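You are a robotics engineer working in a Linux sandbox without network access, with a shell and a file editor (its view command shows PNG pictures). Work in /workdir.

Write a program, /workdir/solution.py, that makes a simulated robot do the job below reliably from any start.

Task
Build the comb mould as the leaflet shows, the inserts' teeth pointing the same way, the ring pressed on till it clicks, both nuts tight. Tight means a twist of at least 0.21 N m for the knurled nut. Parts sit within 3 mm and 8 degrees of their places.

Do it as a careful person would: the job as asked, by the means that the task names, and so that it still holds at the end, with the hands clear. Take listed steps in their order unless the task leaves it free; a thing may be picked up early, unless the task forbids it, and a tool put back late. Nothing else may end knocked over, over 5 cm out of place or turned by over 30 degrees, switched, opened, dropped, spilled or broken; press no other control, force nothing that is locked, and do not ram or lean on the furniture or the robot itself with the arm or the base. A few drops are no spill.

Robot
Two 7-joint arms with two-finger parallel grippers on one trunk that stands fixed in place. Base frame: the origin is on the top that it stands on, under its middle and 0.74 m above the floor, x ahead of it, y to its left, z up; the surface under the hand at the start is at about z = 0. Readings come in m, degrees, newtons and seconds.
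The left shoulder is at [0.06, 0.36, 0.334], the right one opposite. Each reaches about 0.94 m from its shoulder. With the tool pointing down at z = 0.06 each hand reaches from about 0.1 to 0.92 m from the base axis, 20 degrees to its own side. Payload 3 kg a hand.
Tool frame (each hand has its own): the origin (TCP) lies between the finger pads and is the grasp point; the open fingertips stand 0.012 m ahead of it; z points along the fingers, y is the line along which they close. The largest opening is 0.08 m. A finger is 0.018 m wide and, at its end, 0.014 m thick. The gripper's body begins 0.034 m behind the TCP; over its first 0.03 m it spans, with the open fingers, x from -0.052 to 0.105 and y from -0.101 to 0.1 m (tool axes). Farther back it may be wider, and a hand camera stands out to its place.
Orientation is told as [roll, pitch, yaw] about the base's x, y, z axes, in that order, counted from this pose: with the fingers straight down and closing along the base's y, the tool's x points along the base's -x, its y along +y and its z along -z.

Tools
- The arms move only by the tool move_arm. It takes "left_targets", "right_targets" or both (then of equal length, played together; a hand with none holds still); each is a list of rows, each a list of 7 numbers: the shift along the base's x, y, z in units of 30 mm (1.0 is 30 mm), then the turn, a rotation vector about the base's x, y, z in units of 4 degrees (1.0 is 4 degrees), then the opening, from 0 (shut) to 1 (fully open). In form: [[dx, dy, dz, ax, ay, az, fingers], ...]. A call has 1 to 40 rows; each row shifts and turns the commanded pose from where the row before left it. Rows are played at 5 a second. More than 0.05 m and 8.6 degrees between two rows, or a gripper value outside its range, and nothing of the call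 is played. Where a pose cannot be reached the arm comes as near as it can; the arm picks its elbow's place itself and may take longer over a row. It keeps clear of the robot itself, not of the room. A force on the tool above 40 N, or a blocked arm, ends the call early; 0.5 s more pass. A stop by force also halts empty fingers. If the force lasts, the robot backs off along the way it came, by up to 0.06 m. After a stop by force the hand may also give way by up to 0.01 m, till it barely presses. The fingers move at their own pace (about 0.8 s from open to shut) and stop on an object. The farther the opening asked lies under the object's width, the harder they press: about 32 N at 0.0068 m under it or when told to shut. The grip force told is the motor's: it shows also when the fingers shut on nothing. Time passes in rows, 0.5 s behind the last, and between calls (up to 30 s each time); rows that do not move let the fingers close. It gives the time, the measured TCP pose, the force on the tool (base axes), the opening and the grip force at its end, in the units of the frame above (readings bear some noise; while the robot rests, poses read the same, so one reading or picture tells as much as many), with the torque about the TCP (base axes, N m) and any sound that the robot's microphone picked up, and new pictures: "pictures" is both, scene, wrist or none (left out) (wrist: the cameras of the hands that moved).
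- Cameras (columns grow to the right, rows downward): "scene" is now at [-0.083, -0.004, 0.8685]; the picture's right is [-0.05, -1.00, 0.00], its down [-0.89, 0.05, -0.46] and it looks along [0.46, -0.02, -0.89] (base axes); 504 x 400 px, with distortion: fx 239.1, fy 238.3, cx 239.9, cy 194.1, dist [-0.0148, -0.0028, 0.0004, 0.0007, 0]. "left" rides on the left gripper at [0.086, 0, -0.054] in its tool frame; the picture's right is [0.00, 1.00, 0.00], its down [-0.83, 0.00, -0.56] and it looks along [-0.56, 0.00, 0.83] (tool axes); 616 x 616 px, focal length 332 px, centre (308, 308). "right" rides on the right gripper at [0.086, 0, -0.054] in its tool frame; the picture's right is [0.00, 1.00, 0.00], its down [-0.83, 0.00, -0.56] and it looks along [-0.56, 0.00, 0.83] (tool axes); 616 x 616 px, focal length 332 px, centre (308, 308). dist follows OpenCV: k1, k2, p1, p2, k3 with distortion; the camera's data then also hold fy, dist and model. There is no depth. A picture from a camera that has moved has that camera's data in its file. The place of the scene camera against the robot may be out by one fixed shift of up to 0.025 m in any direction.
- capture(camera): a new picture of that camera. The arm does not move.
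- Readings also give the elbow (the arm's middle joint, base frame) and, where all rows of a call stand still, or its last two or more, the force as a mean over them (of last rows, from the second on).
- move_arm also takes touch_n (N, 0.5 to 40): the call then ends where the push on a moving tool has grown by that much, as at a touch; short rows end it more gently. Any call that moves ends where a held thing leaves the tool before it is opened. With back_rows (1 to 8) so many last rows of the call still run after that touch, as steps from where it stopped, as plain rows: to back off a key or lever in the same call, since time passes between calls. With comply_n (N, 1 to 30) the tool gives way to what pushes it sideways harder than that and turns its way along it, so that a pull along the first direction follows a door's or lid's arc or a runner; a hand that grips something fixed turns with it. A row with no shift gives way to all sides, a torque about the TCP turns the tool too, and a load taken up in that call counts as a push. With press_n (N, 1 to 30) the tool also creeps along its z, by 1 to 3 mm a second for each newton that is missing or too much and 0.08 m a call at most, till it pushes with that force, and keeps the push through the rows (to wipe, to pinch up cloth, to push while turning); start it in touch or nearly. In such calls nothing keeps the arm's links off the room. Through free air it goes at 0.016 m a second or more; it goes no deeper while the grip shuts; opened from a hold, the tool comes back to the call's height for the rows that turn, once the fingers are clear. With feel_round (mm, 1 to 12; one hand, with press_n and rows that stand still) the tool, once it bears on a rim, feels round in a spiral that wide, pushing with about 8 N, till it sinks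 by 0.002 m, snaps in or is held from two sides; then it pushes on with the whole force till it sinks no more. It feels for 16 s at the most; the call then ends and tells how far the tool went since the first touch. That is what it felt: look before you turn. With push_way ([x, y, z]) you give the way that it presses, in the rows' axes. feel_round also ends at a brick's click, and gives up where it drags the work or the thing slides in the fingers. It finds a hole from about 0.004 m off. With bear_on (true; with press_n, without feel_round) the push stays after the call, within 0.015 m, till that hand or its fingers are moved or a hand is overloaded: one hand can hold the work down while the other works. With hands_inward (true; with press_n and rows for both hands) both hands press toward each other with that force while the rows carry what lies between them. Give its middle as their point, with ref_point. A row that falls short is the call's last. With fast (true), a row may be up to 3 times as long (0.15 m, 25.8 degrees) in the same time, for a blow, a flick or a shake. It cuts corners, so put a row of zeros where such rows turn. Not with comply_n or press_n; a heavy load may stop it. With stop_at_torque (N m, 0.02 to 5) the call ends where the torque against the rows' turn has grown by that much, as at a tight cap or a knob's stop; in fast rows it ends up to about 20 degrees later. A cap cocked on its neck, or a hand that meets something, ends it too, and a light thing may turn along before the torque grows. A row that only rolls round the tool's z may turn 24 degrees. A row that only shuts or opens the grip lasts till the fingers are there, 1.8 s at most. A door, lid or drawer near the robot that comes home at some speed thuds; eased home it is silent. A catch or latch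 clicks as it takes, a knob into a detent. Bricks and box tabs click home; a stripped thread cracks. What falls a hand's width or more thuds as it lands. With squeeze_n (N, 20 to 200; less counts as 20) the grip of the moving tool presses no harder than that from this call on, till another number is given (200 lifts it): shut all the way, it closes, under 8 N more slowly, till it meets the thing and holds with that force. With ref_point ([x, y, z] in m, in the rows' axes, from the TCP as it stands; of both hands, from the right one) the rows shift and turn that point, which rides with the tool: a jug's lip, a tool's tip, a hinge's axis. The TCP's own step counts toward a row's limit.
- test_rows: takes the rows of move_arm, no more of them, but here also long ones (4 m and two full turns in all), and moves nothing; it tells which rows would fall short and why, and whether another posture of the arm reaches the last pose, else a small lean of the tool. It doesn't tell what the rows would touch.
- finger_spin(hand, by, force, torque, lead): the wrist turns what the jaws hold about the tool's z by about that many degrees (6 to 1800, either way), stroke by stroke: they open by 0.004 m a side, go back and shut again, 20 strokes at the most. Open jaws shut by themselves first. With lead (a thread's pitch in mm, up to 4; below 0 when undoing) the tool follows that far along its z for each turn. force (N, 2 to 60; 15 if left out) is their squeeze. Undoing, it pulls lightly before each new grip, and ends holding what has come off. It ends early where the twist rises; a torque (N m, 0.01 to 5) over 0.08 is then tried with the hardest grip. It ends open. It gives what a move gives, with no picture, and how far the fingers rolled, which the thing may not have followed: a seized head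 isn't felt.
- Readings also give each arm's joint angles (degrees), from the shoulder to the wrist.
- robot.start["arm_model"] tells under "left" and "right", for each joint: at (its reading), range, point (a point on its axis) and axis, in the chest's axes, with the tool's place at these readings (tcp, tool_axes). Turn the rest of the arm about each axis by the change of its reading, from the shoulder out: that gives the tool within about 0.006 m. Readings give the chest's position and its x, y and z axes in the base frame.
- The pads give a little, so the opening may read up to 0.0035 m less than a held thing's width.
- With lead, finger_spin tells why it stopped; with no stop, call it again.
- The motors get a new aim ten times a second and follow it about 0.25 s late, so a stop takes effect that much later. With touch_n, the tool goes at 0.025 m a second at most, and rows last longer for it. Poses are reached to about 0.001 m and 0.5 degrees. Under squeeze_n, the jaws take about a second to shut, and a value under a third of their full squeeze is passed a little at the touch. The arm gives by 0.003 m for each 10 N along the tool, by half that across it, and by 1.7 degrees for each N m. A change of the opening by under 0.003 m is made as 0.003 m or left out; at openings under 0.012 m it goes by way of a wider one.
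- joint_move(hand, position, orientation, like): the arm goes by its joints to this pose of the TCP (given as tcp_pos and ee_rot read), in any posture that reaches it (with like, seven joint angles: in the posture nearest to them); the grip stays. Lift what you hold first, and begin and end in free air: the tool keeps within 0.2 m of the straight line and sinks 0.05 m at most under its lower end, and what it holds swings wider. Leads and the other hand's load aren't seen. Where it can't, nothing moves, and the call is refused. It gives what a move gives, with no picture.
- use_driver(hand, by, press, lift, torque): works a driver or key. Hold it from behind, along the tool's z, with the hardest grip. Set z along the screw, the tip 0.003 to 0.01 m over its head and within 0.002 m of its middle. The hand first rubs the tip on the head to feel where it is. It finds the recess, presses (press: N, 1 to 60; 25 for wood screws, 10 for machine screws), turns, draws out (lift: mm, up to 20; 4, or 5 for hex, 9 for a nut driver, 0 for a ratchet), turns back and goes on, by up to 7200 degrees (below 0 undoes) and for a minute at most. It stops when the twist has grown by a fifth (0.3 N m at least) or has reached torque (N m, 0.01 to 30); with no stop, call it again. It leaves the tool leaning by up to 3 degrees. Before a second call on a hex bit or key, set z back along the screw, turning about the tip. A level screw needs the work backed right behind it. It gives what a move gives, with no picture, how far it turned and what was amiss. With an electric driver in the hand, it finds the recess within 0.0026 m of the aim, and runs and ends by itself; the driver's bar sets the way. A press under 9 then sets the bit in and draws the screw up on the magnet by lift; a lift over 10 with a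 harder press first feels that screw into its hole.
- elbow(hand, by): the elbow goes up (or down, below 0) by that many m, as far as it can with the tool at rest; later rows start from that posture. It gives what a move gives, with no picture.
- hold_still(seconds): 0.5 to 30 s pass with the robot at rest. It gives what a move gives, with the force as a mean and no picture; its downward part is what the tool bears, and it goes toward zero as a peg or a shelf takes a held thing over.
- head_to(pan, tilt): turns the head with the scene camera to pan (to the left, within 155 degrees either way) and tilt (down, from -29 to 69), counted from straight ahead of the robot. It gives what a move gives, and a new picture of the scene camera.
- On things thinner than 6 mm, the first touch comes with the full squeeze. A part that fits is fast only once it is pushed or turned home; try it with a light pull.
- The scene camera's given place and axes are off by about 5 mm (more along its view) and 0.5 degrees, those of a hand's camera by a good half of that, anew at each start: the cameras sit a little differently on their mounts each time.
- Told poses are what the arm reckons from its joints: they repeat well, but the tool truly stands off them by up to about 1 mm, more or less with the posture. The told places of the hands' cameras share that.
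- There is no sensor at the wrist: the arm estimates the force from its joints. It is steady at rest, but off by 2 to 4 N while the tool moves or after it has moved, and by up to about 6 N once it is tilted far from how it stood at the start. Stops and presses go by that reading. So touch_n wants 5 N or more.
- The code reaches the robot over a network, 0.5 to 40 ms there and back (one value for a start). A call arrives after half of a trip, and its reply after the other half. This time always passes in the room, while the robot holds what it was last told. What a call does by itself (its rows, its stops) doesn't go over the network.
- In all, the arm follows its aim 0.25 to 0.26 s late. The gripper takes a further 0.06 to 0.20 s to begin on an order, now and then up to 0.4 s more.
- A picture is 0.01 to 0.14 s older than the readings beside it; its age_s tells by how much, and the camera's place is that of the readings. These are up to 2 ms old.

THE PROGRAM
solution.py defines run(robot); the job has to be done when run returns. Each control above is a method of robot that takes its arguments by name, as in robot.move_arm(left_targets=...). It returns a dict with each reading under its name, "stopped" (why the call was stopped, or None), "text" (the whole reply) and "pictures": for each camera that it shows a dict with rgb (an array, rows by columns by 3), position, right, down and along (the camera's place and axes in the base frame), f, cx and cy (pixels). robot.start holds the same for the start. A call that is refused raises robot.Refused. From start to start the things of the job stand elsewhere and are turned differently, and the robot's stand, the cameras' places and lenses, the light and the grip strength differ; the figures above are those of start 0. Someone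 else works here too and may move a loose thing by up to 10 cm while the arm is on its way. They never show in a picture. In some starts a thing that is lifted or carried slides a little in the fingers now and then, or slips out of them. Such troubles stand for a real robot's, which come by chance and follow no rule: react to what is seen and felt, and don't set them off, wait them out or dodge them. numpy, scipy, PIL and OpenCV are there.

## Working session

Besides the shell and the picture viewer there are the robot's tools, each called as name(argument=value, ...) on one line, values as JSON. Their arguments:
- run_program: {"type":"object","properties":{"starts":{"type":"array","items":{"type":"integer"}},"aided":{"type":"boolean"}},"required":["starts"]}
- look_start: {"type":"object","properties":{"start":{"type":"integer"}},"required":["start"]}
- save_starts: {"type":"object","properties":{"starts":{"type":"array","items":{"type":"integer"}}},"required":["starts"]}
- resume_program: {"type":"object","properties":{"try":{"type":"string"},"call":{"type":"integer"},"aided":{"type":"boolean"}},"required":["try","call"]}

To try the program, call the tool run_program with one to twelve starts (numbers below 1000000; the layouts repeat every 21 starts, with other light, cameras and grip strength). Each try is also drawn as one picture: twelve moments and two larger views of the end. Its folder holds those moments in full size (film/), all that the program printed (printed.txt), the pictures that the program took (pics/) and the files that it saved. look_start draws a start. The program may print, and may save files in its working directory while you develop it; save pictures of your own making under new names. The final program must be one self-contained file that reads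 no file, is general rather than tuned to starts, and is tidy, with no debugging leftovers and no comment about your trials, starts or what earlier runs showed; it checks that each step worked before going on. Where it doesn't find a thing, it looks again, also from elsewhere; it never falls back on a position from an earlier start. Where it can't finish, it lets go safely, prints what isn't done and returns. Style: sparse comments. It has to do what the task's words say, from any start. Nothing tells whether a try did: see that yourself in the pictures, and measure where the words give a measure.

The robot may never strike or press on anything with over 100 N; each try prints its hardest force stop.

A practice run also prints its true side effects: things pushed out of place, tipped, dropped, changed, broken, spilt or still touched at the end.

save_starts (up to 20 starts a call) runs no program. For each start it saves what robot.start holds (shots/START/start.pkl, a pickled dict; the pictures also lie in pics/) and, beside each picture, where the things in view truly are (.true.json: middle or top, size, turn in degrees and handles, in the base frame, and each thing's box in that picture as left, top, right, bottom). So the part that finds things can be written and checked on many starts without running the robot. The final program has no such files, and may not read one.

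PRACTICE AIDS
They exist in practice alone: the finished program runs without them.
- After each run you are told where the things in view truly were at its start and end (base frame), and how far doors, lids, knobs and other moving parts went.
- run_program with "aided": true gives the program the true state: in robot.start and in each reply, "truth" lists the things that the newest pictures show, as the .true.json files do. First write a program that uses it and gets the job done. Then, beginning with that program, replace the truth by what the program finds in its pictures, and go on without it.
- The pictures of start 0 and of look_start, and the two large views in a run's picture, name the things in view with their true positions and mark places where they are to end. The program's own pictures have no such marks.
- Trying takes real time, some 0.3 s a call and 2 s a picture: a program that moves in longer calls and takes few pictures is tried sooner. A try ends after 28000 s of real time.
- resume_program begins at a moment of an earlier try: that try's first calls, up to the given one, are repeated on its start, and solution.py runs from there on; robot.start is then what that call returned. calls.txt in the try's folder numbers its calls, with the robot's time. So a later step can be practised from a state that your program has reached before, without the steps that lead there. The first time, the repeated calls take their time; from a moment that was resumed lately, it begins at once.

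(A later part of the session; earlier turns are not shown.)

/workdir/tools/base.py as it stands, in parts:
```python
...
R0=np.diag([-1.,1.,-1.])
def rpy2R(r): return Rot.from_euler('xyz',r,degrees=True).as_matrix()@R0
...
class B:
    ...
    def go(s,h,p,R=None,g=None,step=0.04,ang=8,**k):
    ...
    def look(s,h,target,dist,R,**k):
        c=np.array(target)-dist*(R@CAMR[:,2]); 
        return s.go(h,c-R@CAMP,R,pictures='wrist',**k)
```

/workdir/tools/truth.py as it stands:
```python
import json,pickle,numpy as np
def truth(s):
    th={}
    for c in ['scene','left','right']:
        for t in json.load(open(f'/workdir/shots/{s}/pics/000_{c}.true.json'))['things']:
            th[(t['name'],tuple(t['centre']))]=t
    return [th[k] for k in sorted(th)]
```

View /workdir/v/a.png

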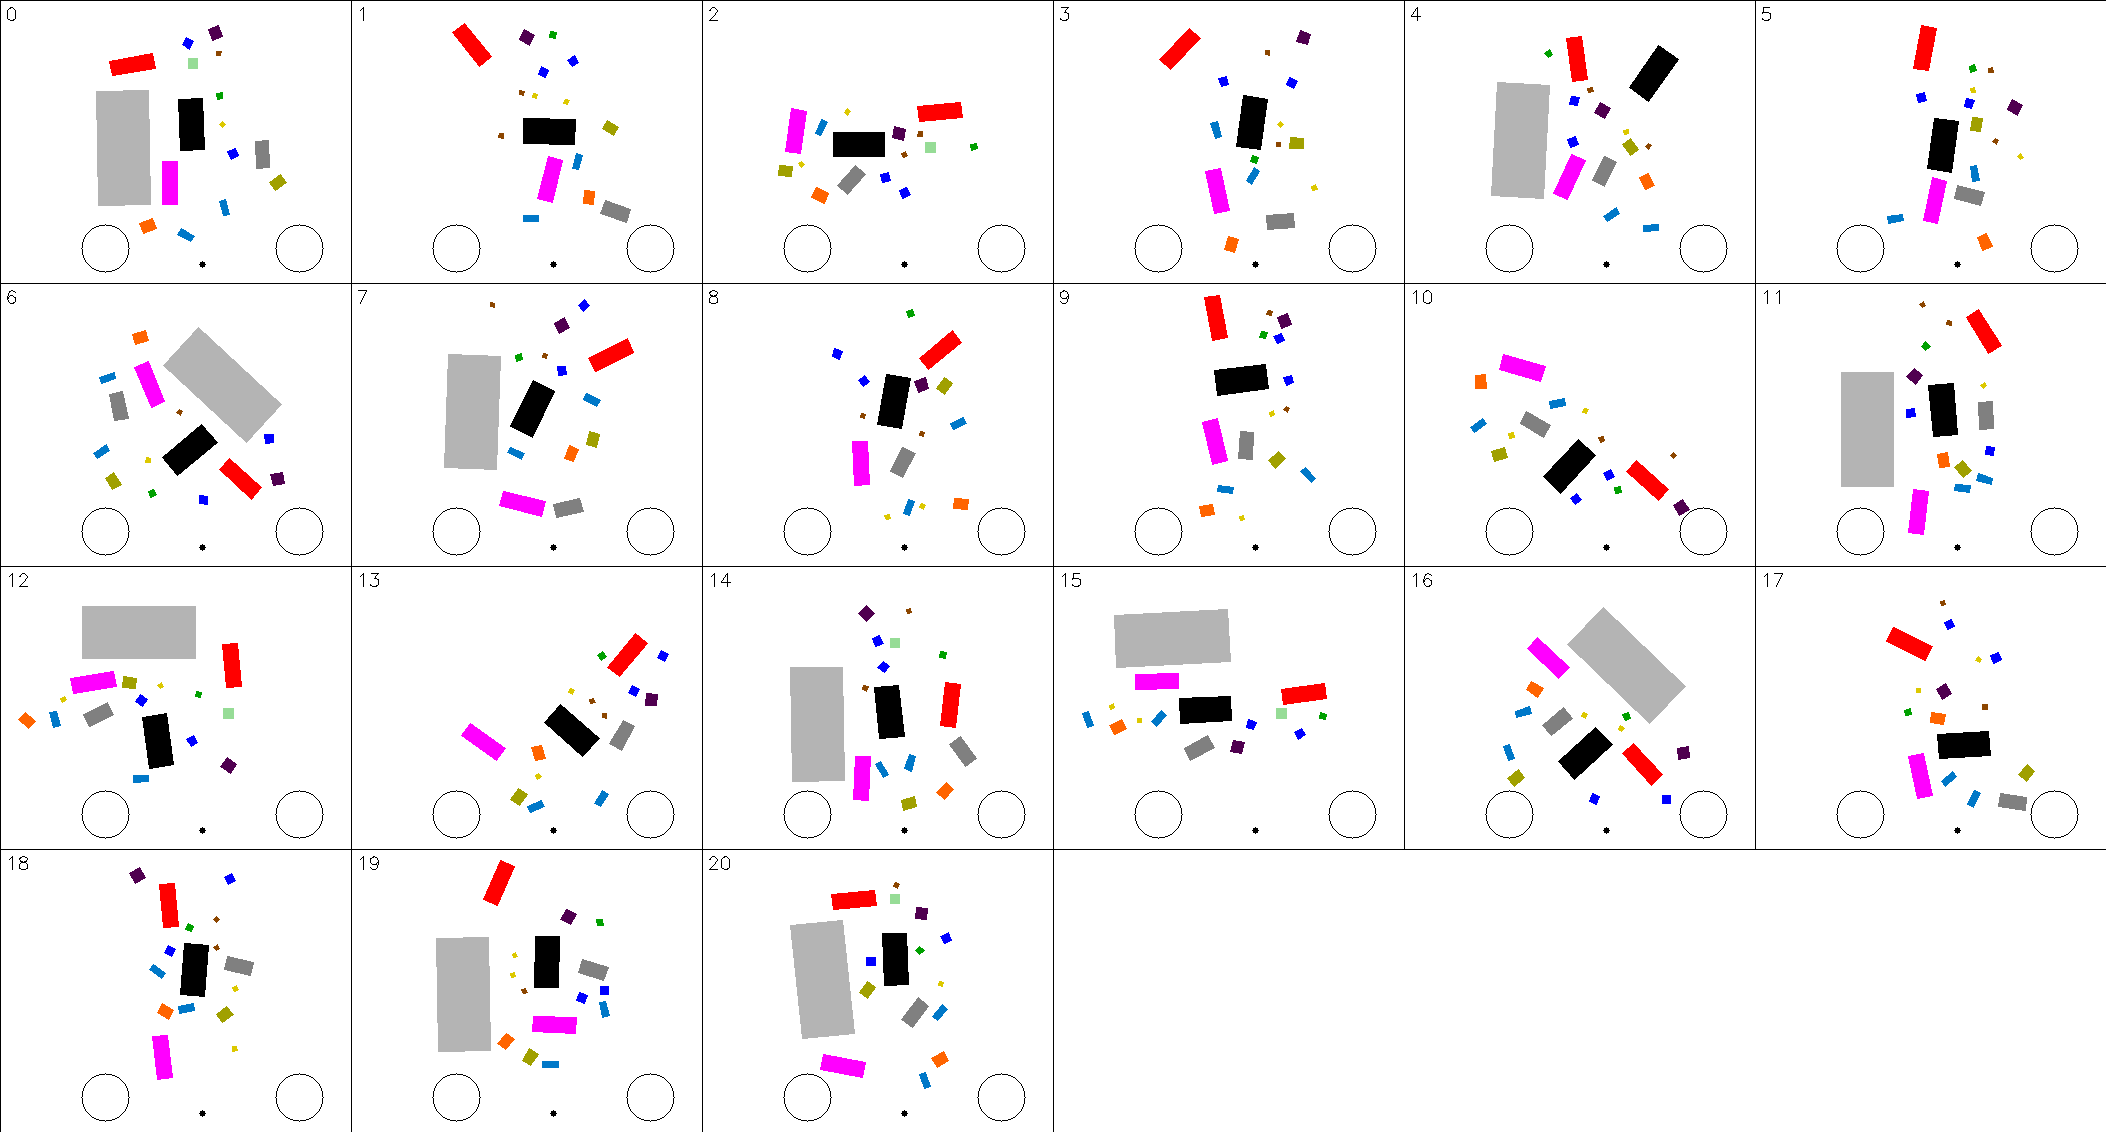

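```bash
cd /workdir
cat tools/base.py > solution.py; cat >> solution.py <<'E'
def run(robot):
    b=B(robot)
    log=[]
    def snap(name,h='left'):
        o=robot.capture(camera=h); log.append((name,o['pictures'][h],{k:v for k,v in o.items() if k not in('pictures',)}))
    b.go('right',[0.45,-0.1,0.2],R0)
    R=rpy2R([0,-56,-90]); c=np.array([0.42,-0.1,0.235])
    b.go('left',[0.42,0.3,0.33],R)
    o=b.look('left',c,0.27,R); snap('side')
    b.go('right',[0.42,-0.1,0.2],rpy2R([0,0,90])); snap('back')
    b.go('right',[0.42,-0.13,0.2],R0); b.go('right',[0.42,-0.13,0.2],rpy2R([0,0,-90])); snap('front')
    b.go('right',[0.42,-0.1,0.2],R0);b.go('right',[0.42,-0.1,0.2],rpy2R([0,0,90]),g=0.3);b.go('right',b.p['right']); b.go('right',b.p['right']); snap('back2')
    b.go('right',[0.45,-0.1,0.2],R0,g=0); b.go('right',b.p['right']); b.go('right',b.p['right']); snap('side2'); snap('own','right')
    o=b.last; print(o['text'])
    t=o['time_s']
    o=robot.joint_move(hand='left',position=[0.45,0.3,0.35],orientation=[0,0,0],like=[5,-15,5,135,0,60,10]); print(o['text'][:330])
    o=robot.joint_move(hand='left',position=[0.45,0.3,0.35],orientation=[0,0,0],like=[40,-15,-30,135,0,60,10]); print(o['text'][:330])
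    o=robot.move_arm(left_targets=[[0,0,-1,0,0,0,1]]*3); print(o['text'][:330])
    o=robot.joint_move(hand='left',position=[0.45,0.3,0.35],orientation=[0,0,-170],like=[5,-15,5,135,0,60,-160]); print(o['text'][:330])
    o=robot.test_rows(left_targets=[[16,0,0,0,0,0,1]]); print(o)
    o=robot.test_rows(left_targets=[[-14,-9,-5,0,0,0,1]]); print(o['text'])
    pickle.dump(log,open('grip.pkl','wb'))
E
```

```text
(no output)
```

run_program(starts=[2])

```text
start 2: the program ran to its end; ended at 38 s after 25 calls; force stops 0; side effects: none; picture: runs/006_start2/film.png
truly, at the start (base frame, m): mould base middle [0.446, 0.169, 0.049], turned -90.0 degrees; ejector plate middle [0.314, 0.197, 0.024], turned -41.0 degrees; spacer block middle [0.507, 0.309, 0.016], turned 66.0 degrees; return spring middle [0.372, 0.382, 0.011], turned 40.0 degrees; return spring middle [0.565, 0.211, 0.011], turned -44.0 degrees; cavity plate middle [0.494, 0.402, 0.008], turned -9.0 degrees; brass comb insert middle [0.346, 0.44, 0.007], turned -96.0 degrees; copper comb insert middle [0.256, 0.312, 0.007], turned -116.0 degrees; guide bush middle [0.484, -0.058, 0.007], turned -1.0 degrees; guide bush middle [0.407, -0.001, 0.007], turned -64.0 degrees; top plate middle [0.566, -0.132, 0.01], turned 95.0 degrees; sprue bush middle [0.437, -0.258, 0.012], turned 13.0 degrees; locating ring middle [0.485, 0.02, 0.006], turned -104.0 degrees; knurled nut middle [0.266, -0.001, 0.008], turned 113.0 degrees; knurled nut middle [0.322, 0.07, 0.008], turned 107.0 degrees; bush stand middle [0.435, -0.095, 0.007], turned -90.0 degrees
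truly, at the end (base frame, m): mould base middle [0.446, 0.169, 0.049], turned -90.0 degrees; ejector plate middle [0.314, 0.197, 0.024], turned -41.0 degrees; spacer block middle [0.507, 0.309, 0.016], turned 66.0 degrees; spacer block middle [0.239, 0.425, 0.016], turned -31.0 degrees; cavity plate middle [0.494, 0.402, 0.008], turned -9.0 degrees; brass comb insert middle [0.346, 0.44, 0.007], turned -96.0 degrees; copper comb insert middle [0.256, 0.312, 0.007], turned -116.0 degrees; guide bush middle [0.484, -0.058, 0.007], turned -1.0 degrees; guide bush middle [0.407, -0.001, 0.007], turned -64.0 degrees; top plate middle [0.566, -0.132, 0.01], turned 95.0 degrees; sprue bush middle [0.437, -0.258, 0.012], turned 13.0 degrees; locating ring middle [0.485, 0.02, 0.006], turned -104.0 degrees; knurled nut middle [0.266, -0.001, 0.008], turned 113.0 degrees; knurled nut middle [0.322, 0.07, 0.008], turned 107.0 degrees; bush stand middle [0.435, -0.095, 0.007], turned -90.0 degrees; leaflet middle [0.7, 0.22, 0.133], turned -91.0 degrees
 -19.2, 152.3, 78.4, 44.2, -125.2]
left_elbow: [0.0719, 0.386, 0.659]
right_tcp_pos: [0.4499, -0.1, 0.1997]
right_ee_rot: [-0.2, -0.1, 0.0]
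right_force: [-1.8, -2.0, -2.7]
right_mean force: [-1.77, -1.97, -2.68]
right_ft_torque: [0.01, -0.04, 0.07]
right_opening: 0.0
right_gripper_force: 27.9
right_joint angles: [21.9, -1.6, 11.8, 142.3, 0.2, 39.3, 33.6]
right_elbow: [0.1209, -0.3171, 0.652]
right joints allow a turn about the tool's z of: [80.0, -240.0]
chest position: [0.0, -0.0, 0.334]
chest axes: [[1.0, 0.0, 0.0], [0.0, 1.0, 0.0], [0.0, 0.0, 1.0]]
head pan, tilt: [14.5, 59.2]
time_s: 30.7
left_tcp_pos: [0.4499, 0.3003, 0.3497]
left_ee_rot: [0.0, 0.1, -0.1]
left_force: [-0.8, -1.3, 0.0]
left_ft_torque: [0.0, -0.22, -0.11]
left_opening: 0.08
left_gripper_force: 0.0
left_joint angles: [4.6, -27.8, 3.7, 143.9, 2.0, 64.0, 6.9]
left_elbow: [-0.0151, 0.3609, 0.652]
right_tcp_pos: [0.4499, -0.1001, 0.1997]
r
time_s: 32.2
left_tcp_pos: [0.4494, 0.3, 0.3502]
left_ee_rot: [0.0, 0.0, -0.1]
left_force: [1.9, -0.2, -0.1]
left_ft_torque: [-0.13, 0.03, -0.08]
left_opening: 0.08
left_gripper_force: 0.0
left_joint angles: [31.7, -29.9, -20.7, 143.7, -11.2, 65.0, 18.2]
left_elbow: [-0.002, 0.432, 0.6459]
right_tcp_pos: [0.4499, -0.1, 0.1997]
r
time_s: 33.3
left_tcp_pos: [0.4501, 0.3, 0.2598]
left_ee_rot: [0.0, 0.1, -0.1]
left_force: [-0.1, 0.6, 0.5]
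left_ft_torque: [-0.01, -0.01, -0.04]
left_opening: 0.08
left_gripper_force: 0.0
left_joint angles: [31.1, -22.5, -22.6, 152.0, -11.1, 49.6, 17.2]
left_elbow: [0.0329, 0.4132, 0.655]
right_tcp_pos: [0.4499, -0.1, 0.1997]
r
time_s: 38.2
left_tcp_pos: [0.4499, 0.3001, 0.3504]
left_ee_rot: [0.0, 0.2, -170.1]
left_force: [0.5, 0.2, -0.8]
left_ft_torque: [0.01, 0.06, -0.05]
left_opening: 0.08
left_gripper_force: 0.1
left_joint angles: [9.6, -27.9, -0.8, 144.0, -0.5, 63.8, -161.0]
left_elbow: [-0.0141, 0.3739, 0.6522]
right_tcp_pos: [0.4499, -0.1, 0.199
{'stopped': None, 'text': 'left hand would fall short: row 1 (row 1: the arm is stretched; short by 0.101 m and 0.0 degrees; no clear posture reaches the last pose from here)', 'left hand would fall short': 'row 1 (row 1: the arm is stretched; short by 0.101 m and 0.0 degrees; no clear posture reaches the last pose from here)', 'pictures': {}}
left hand would fall short: row 1 (row 1: the arm would meet the robot's body; short by 0.006 m and 0.0 degrees; no clear posture reaches the last pose from here; it does with the tool turned by [-15.0, -3.0, 0.0] degrees about the base axes)
```

```bash
cd /workdir; d=$(ls -d runs/* | tail -1); cat $d/printed.txt | head -75 | cut -c1-200 | grep -v -e torque -e force -e chest -e opening; python3 -c "
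from PIL import Image
import glob,pickle
L=pickle.load(open('$d/grip.pkl','rb'))
W=Image.new('RGB',(616*3,616*2))
for i,k in enumerate(range(6)):
    r=308 if k==5 else 200
    W.paste(Image.fromarray(L[k][1]['rgb']).rotate(180).crop((308-r,308-r,308+r,308+r)).resize((616,616),Image.BICUBIC).point(lambda v:int(255*(v/255)**0.7)),(616*(i%3),616*(i//3)))
W.save(f'v/a.png')
"
```

```text
time_s: 26.9
left_tcp_pos: [0.4189, 0.0778, 0.2749]
left_ee_rot: [0.0, -55.9, -90.0]
left_joint angles: [45.9, -15.7, -19.2, 152.3, 78.4, 44.2, -125.2]
left_elbow: [0.0719, 0.386, 0.659]
right_tcp_pos: [0.4499, -0.1, 0.1997]
right_ee_rot: [-0.2, -0.1, 0.0]
right_joint angles: [21.9, -1.6, 11.8, 142.3, 0.2, 39.3, 33.6]
right_elbow: [0.1209, -0.3171, 0.652]
right joints allow a turn about the tool's z of: [80.0, -240.0]
head pan, tilt: [14.5, 59.2]
time_s: 30.7
left_tcp_pos: [0.4499, 0.3003, 0.3497]
left_ee_rot: [0.0, 0.1, -0.1]
left_joint angles: [4.6, -27.8, 3.7, 143.9, 2.0, 64.0, 6.9]
left_elbow: [-0.0151, 0.3609, 0.652]
right_tcp_pos: [0.4499, -0.1001, 0.1997]
r
time_s: 32.2
left_tcp_pos: [0.4494, 0.3, 0.3502]
left_ee_rot: [0.0, 0.0, -0.1]
left_joint angles: [31.7, -29.9, -20.7, 143.7, -11.2, 65.0, 18.2]
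left_elbow: [-0.002, 0.432, 0.6459]
right_tcp_pos: [0.4499, -0.1, 0.1997]
r
time_s: 33.3
left_tcp_pos: [0.4501, 0.3, 0.2598]
left_ee_rot: [0.0, 0.1, -0.1]
left_joint angles: [31.1, -22.5, -22.6, 152.0, -11.1, 49.6, 17.2]
left_elbow: [0.0329, 0.4132, 0.655]
right_tcp_pos: [0.4499, -0.1, 0.1997]
r
time_s: 38.2
left_tcp_pos: [0.4499, 0.3001, 0.3504]
left_ee_rot: [0.0, 0.2, -170.1]
left_joint angles: [9.6, -27.9, -0.8, 144.0, -0.5, 63.8, -161.0]
left_elbow: [-0.0141, 0.3739, 0.6522]
right_tcp_pos: [0.4499, -0.1, 0.199
{'stopped': None, 'text': 'left hand would fall short: row 1 (row 1: the arm is stretched; short by 0.101 m and 0.0 degrees; no clear posture reaches the last pose from here)', 'left hand would fall s
left hand would fall short: row 1 (row 1: the arm would meet the robot's body; short by 0.006 m and 0.0 degrees; no clear posture reaches the last pose from here; it does with the tool turned by [-15.
```

View /workdir/v/a.png

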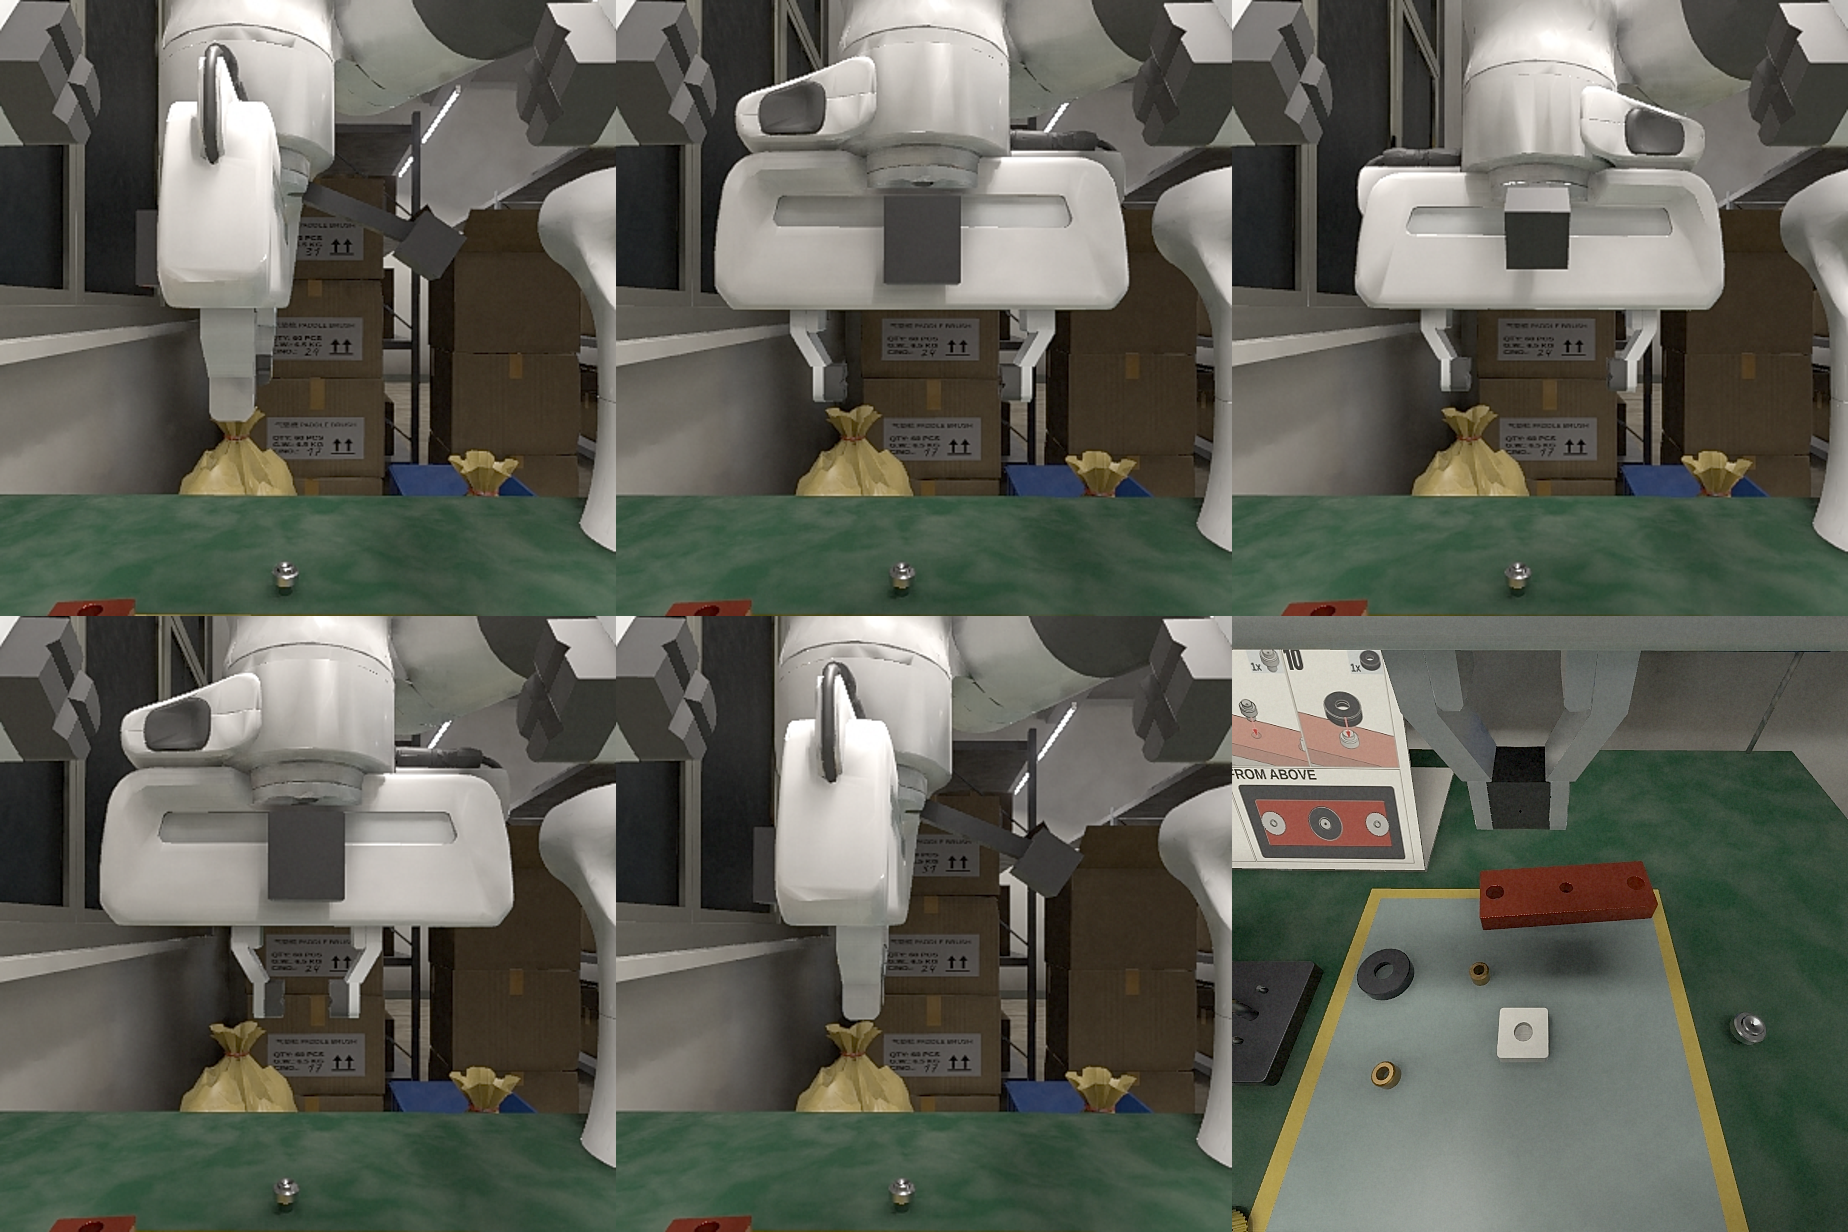

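```bash
cd /workdir; cat > tools/rect.py <<'E'
import numpy as np,cv2,pickle,glob,sys
sys.path.insert(0,'/workdir/tools')
from base import *
def proj(p,X):
    d=X-np.array(p['position']); A=np.array([p['right'],p['down'],p['along']]); c=d@A.T
    return np.stack([p['cx']+p['f']*c[...,0]/c[...,2],p['cy']+p['f']*c[...,1]/c[...,2]],-1)
def rect(p,o,eu,ev,ur,vr,s=4,grid=10,gam=0.7):
    u=np.arange(ur[0]*s,ur[1]*s)/s; v=np.arange(vr[0]*s,vr[1]*s)/s
    X=np.array(o)+(u[None,:,None]*np.array(eu)+v[:,None,None]*np.array(ev))/1000
    m=proj(p,X).astype(np.float32)-0.5
    im=cv2.remap(p['rgb'],m[...,0],m[...,1],cv2.INTER_CUBIC); im=(255*(im/255.)**gam).astype(np.uint8)
    ov=im.copy()
    for g in range(-300,300,grid):
        if ur[0]<=g<ur[1]: x=int((g-ur[0])*s); ov[:,x]=(255,0,0) if g==0 else (0,200,255)
        if vr[0]<=g<vr[1]: y=int((g-vr[0])*s); ov[y]=(255,0,0) if g==0 else (0,200,255)
    im=cv2.addWeighted(im,.6,ov,.4,0)
    for g in range(-300,300,grid*2):
        if ur[0]<=g<ur[1]: cv2.putText(im,str(g),(int((g-ur[0])*s),12),0,.4,(255,255,0))
        if vr[0]<=g<vr[1]: cv2.putText(im,str(g),(0,int((g-vr[0])*s)),0,.4,(255,255,0))
    return im
def save(ims,f='/workdir/v/a.png',w=1900):
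    rows=[[]]
    for im in ims:
        if sum(i.shape[1] for i in rows[-1])+im.shape[1]>w: rows.append([])
        rows[-1].append(im)
    W=np.zeros((sum(max(i.shape[0] for i in r) for r in rows),max(sum(i.shape[1] for i in r) for r in rows),3),np.uint8); y=0
    for r in rows:
        x=0
        for i in r: W[y:y+i.shape[0],x:x+i.shape[1]]=i; x+=i.shape[1]
        y+=max(i.shape[0] for i in r)
    cv2.imwrite(f,W[...,::-1])
E
python3 - <<'E'
import sys; sys.path.insert(0,'tools')
from rect import *
L=pickle.load(open('runs/006_start2/grip.pkl','rb'))
ims=[]
for k,ax,ur in((4,0,(-70,120)),(1,1,(-115,115))):
    o=L[k][2]; R=rpy2R(o['right_ee_rot'])
    ims.append(rect(L[k][1],o['right_tcp_pos'],R[:,ax],R[:,2],ur,(-170,25),4))
save(ims)
E
```

```text
Traceback (most recent call last):
  File "<stdin>", line 6, in <module>
KeyError: 'right_ee_rot'
```

View /workdir/v/a.png

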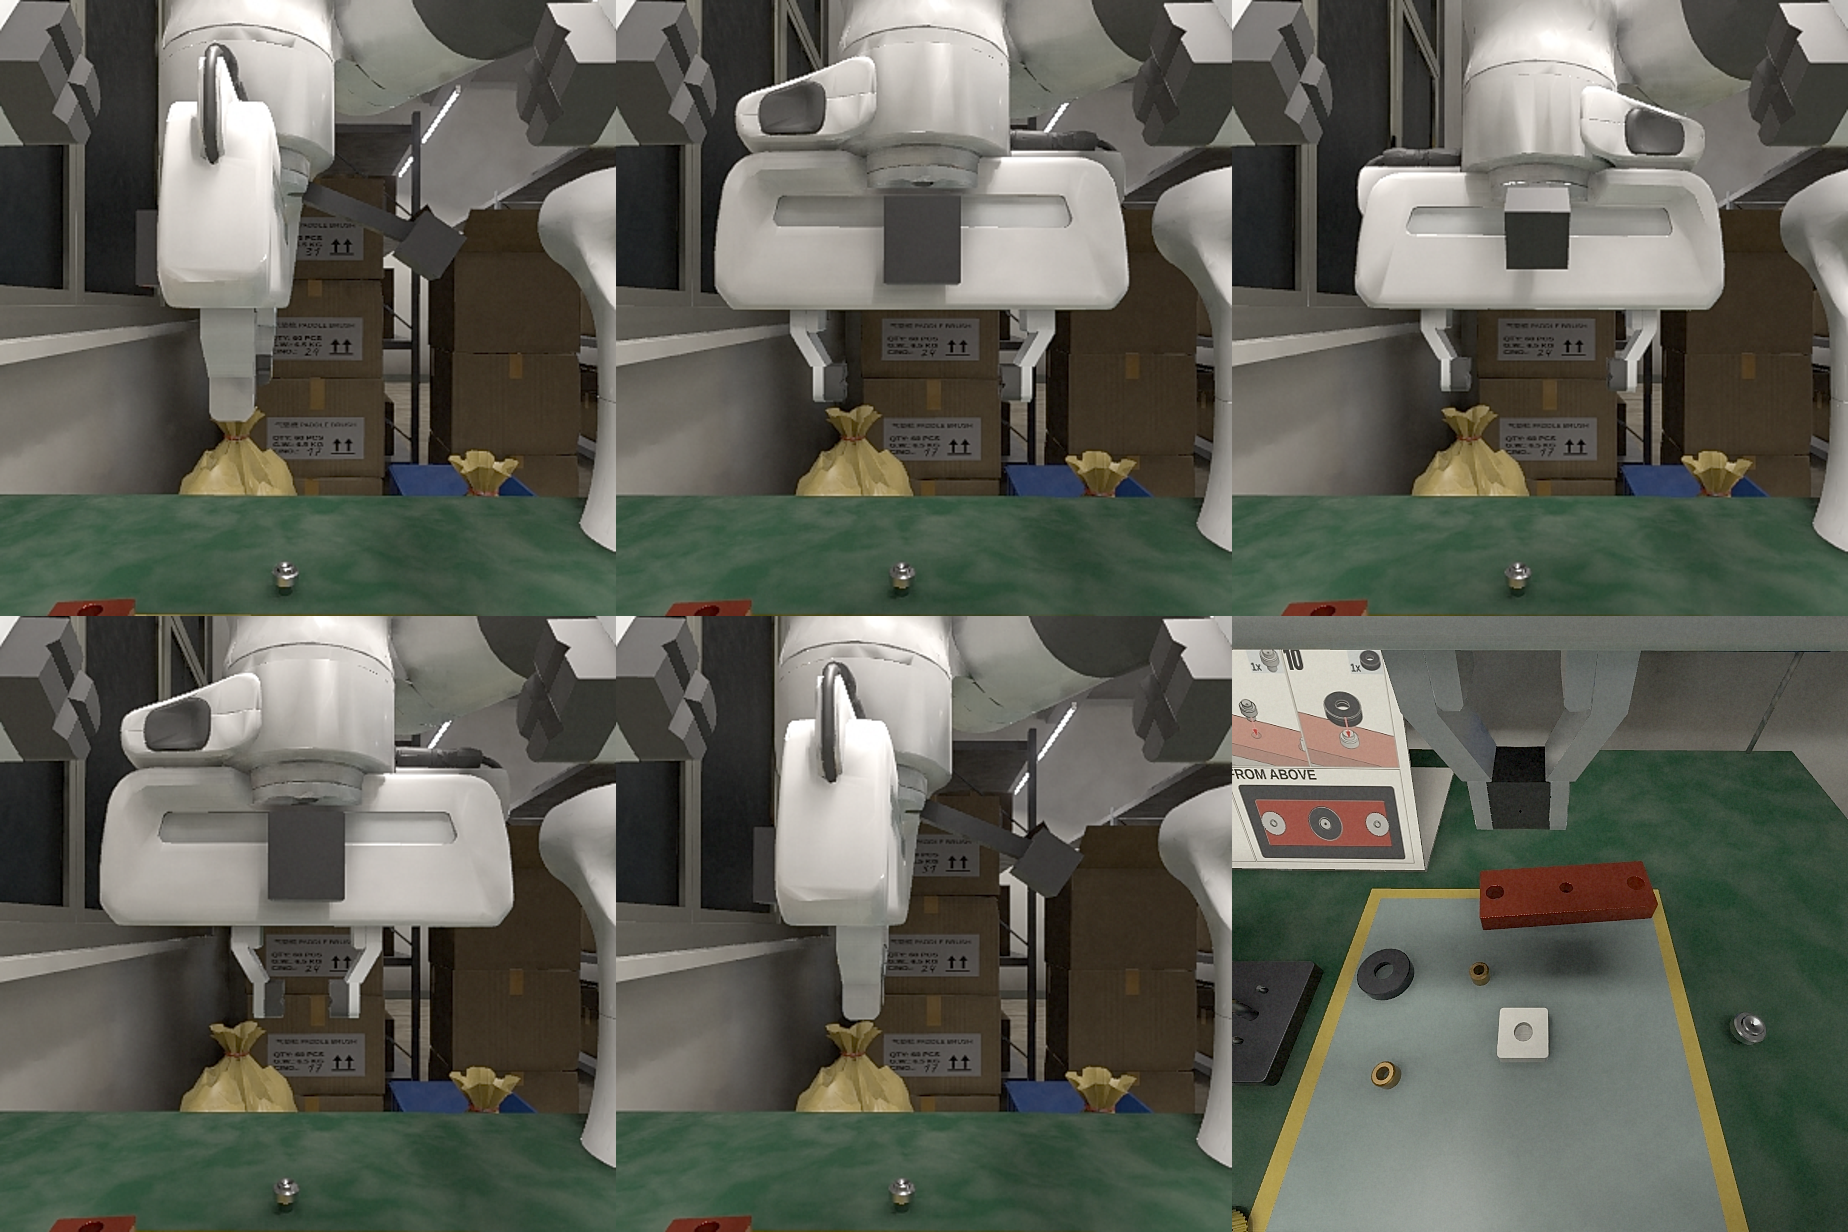

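```bash
cd /workdir; python3 - <<'E'
import sys; sys.path.insert(0,'tools')
from rect import *
L=pickle.load(open('runs/006_start2/grip.pkl','rb'))
print(L[0][2])
ims=[]
for k,ax,ur,p,yaw in((4,0,(-70,120),[.45,-.1,.2],0),(1,1,(-115,115),[.42,-.1,.2],90)):
    R=rpy2R([0,0,yaw])
    ims.append(rect(L[k][1],p,R[:,ax],R[:,2],ur,(-170,25),4))
save(ims,'v/b.png')
E
```

```text
{'stopped': None, 'text': 'taken', 'taken': ''}
```

View /workdir/v/b.png

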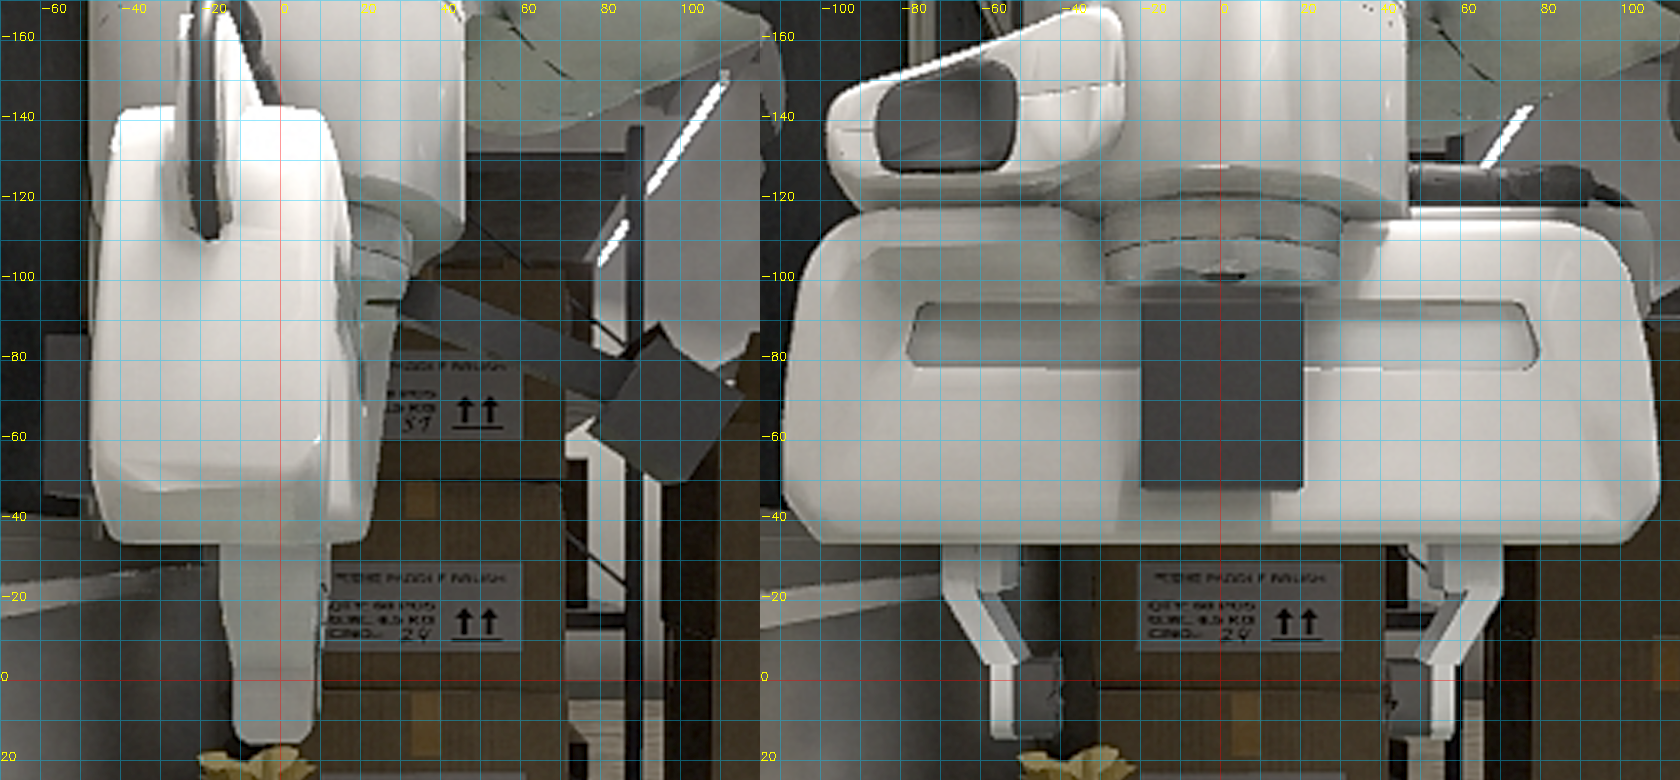

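```bash
cd /workdir
python3 - <<'E'
import sys; sys.path.insert(0,'tools')
from rect import *
L=pickle.load(open('runs/004_start2/close.pkl','rb'))
def ax(y): y=np.radians(y); return [np.cos(y),np.sin(y),0],[np.sin(y),-np.cos(y),0]
ims=[]
for k,c,y,ur,vr,s in[(7,[0.494,0.402,.016],-9,(-85,85),(-32,32),6),(9,[0.507,0.309,.032],156,(-33,33),(-32,32),6),(1,[0.346,0.44,.014],-96,(-30,30),(-32,32),6),(11,[0.314,0.197,.008],-41,(-55,55),(-32,32),6),(3,[0.256,0.312,.014],-116,(-30,30),(-32,32),6),(28,[0.566,-0.132,.02],95,(-85,85),(-32,32),5),(16,[0.446,0.169,.012],-90,(-100,100),(-50,50),5)]:
    ims.append(rect(L[k][1],c,*ax(y),ur,vr,s,gam=1))
save(ims,'v/b.png')
E
```

```text
(no output)
```

View /workdir/v/b.png

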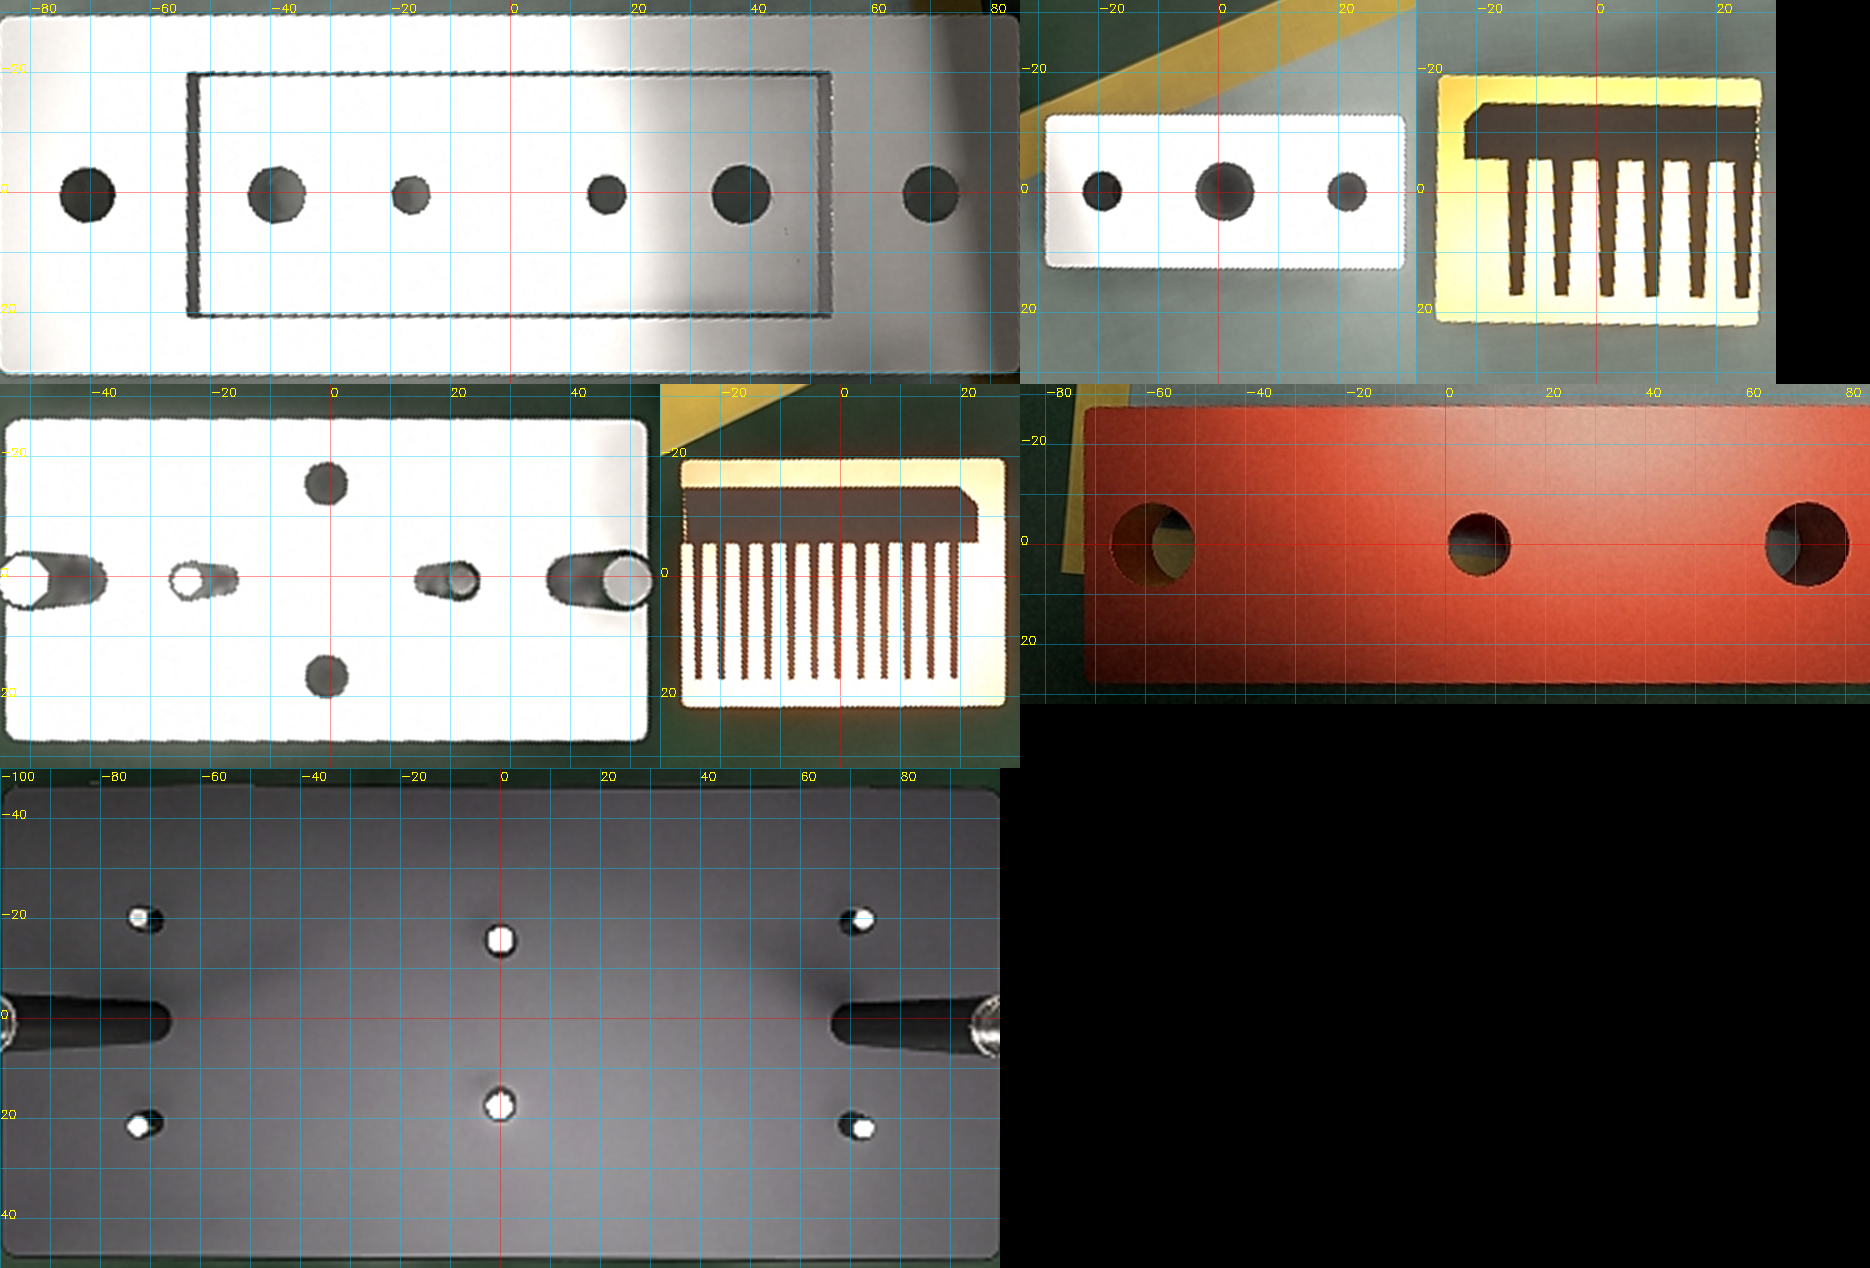

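```bash
cd /workdir
cat tools/base.py > solution.py; cat >> solution.py <<'E'
def run(robot):
    b=B(robot)
    log=[]
    def snap(name,h='right'):
        o=robot.capture(camera=h); log.append((name,o['pictures'][h],{}))
    def jm(h,p,rpy,like=None):
        k={} if like is None else dict(like=like)
        o=robot.joint_move(hand=h,position=p,orientation=rpy,**k); b.p[h]=np.array(p); b.R[h]=rpy2R(rpy); print(h,o[h+'_joint angles'])
    jm('left',[0.36,0.36,0.6],[0,0,0],[0,-30,0,110,0,100,0])
    jm('right',[0.4,-0.1,0.33],[0,0,170],[30,-20,0,130,0,60,200]); 
    b.go('right',[0.38,0.0,0.3],rpy2R([0,-25,180])); snap('post')
    b.go('right',[0.3,-0.1,0.3],rpy2R([0,-25,150])); snap('post')
    jm('right',[0.6,-0.1,0.35],[0,-40,90]); snap('wall')
    b.go('right',[0.6,0.1,0.45],rpy2R([0,-40,90])); snap('wall')
    b.go('right',[0.6,0.1,0.45],rpy2R([0,-40,150])); snap('wall')
    jm('right',[0.36,-0.36,0.6],[0,0,0],[0,-30,0,110,0,100,0]); snap('scene','scene')
    pickle.dump(log,open('room.pkl','wb'))
E
```

```text
(no output)
```

run_program(starts=[0])

```text
start 0: the program ran to its end; ended at 19 s after 14 calls; force stops 0; side effects: none; picture: runs/007_start0/film.png
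truly, at the start (base frame, m): mould base middle [0.519, 0.04, 0.049], turned -178.0 degrees; ejector plate middle [0.407, -0.223, 0.024], turned -178.0 degrees; spacer block middle [0.211, -0.082, 0.016], turned -74.0 degrees; return spring middle [0.52, -0.074, 0.011], turned 135.0 degrees; spacer block middle [0.109, 0.061, 0.016], turned 150.0 degrees; cavity plate middle [0.302, 0.121, 0.008], turned -180.0 degrees; brass comb insert middle [0.303, -0.28, 0.007], turned -52.0 degrees; copper comb insert middle [0.143, 0.202, 0.007], turned -67.0 degrees; guide bush middle [0.782, -0.06, 0.007], turned 174.0 degrees; top plate middle [0.74, 0.259, 0.01], turned 100.0 degrees; sprue bush middle [0.625, -0.064, 0.012], turned 4.0 degrees; locating ring middle [0.858, -0.048, 0.006], turned 21.0 degrees; knurled nut middle [0.819, 0.053, 0.008], turned 150.0 degrees; knurled nut middle [0.41, -0.114, 0.008], turned -156.0 degrees; leaflet middle [0.432, 0.293, 0.133], turned 1.0 degrees; bush stand middle [0.745, 0.035, 0.007], turned 0.0 degrees
truly, at the end (base frame, m): mould base middle [0.519, 0.04, 0.049], turned -178.0 degrees; ejector plate middle [0.407, -0.223, 0.024], turned -178.0 degrees; spacer block middle [0.211, -0.082, 0.016], turned -74.0 degrees; return spring middle [0.52, -0.074, 0.011], turned 135.0 degrees; spacer block middle [0.109, 0.061, 0.016], turned 150.0 degrees; return spring middle [0.33, -0.048, 0.011], turned -49.0 degrees; cavity plate middle [0.302, 0.121, 0.008], turned -180.0 degrees; brass comb insert middle [0.303, -0.28, 0.007], turned -52.0 degrees; copper comb insert middle [0.143, 0.202, 0.007], turned -67.0 degrees; guide bush middle [0.782, -0.06, 0.007], turned 174.0 degrees; guide bush middle [0.355, 0.015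, 0.007], turned -70.0 degrees; top plate middle [0.74, 0.259, 0.01], turned 100.0 degrees; sprue bush middle [0.625, -0.064, 0.012], turned 4.0 degrees; locating ring middle [0.858, -0.048, 0.006], turned 21.0 degrees; knurled nut middle [0.819, 0.053, 0.008], turned 150.0 degrees; knurled nut middle [0.41, -0.114, 0.008], turned -156.0 degrees
left [0.2, -39.8, -0.2, 115.1, 0.0, 104.6, -0.1]
right [125.3, -74.2, -64.0, 134.7, -60.3, 96.3, -84.7]
right [120.8, -73.8, -80.8, 117.0, -48.3, 57.3, -37.5]
right [0.2, -39.8, 0.0, 115.1, -0.1, 104.6, 0.3]
```

```bash
cd /workdir; d=$(ls -d runs/* | tail -1); python3 -c "
from PIL import Image
import glob,pickle
L=pickle.load(open('$d/room.pkl','rb'))
W=Image.new('RGB',(616*3,616*2))
for i,k in enumerate(range(6)):
    W.paste(Image.fromarray(L[k][1]['rgb']).rotate(180*(k<5)).point(lambda v:int(255*(v/255)**0.7)),(616*(i%3),616*(i//3)))
W.save(f'v/c.png')
"
```

```text
(no output)
```

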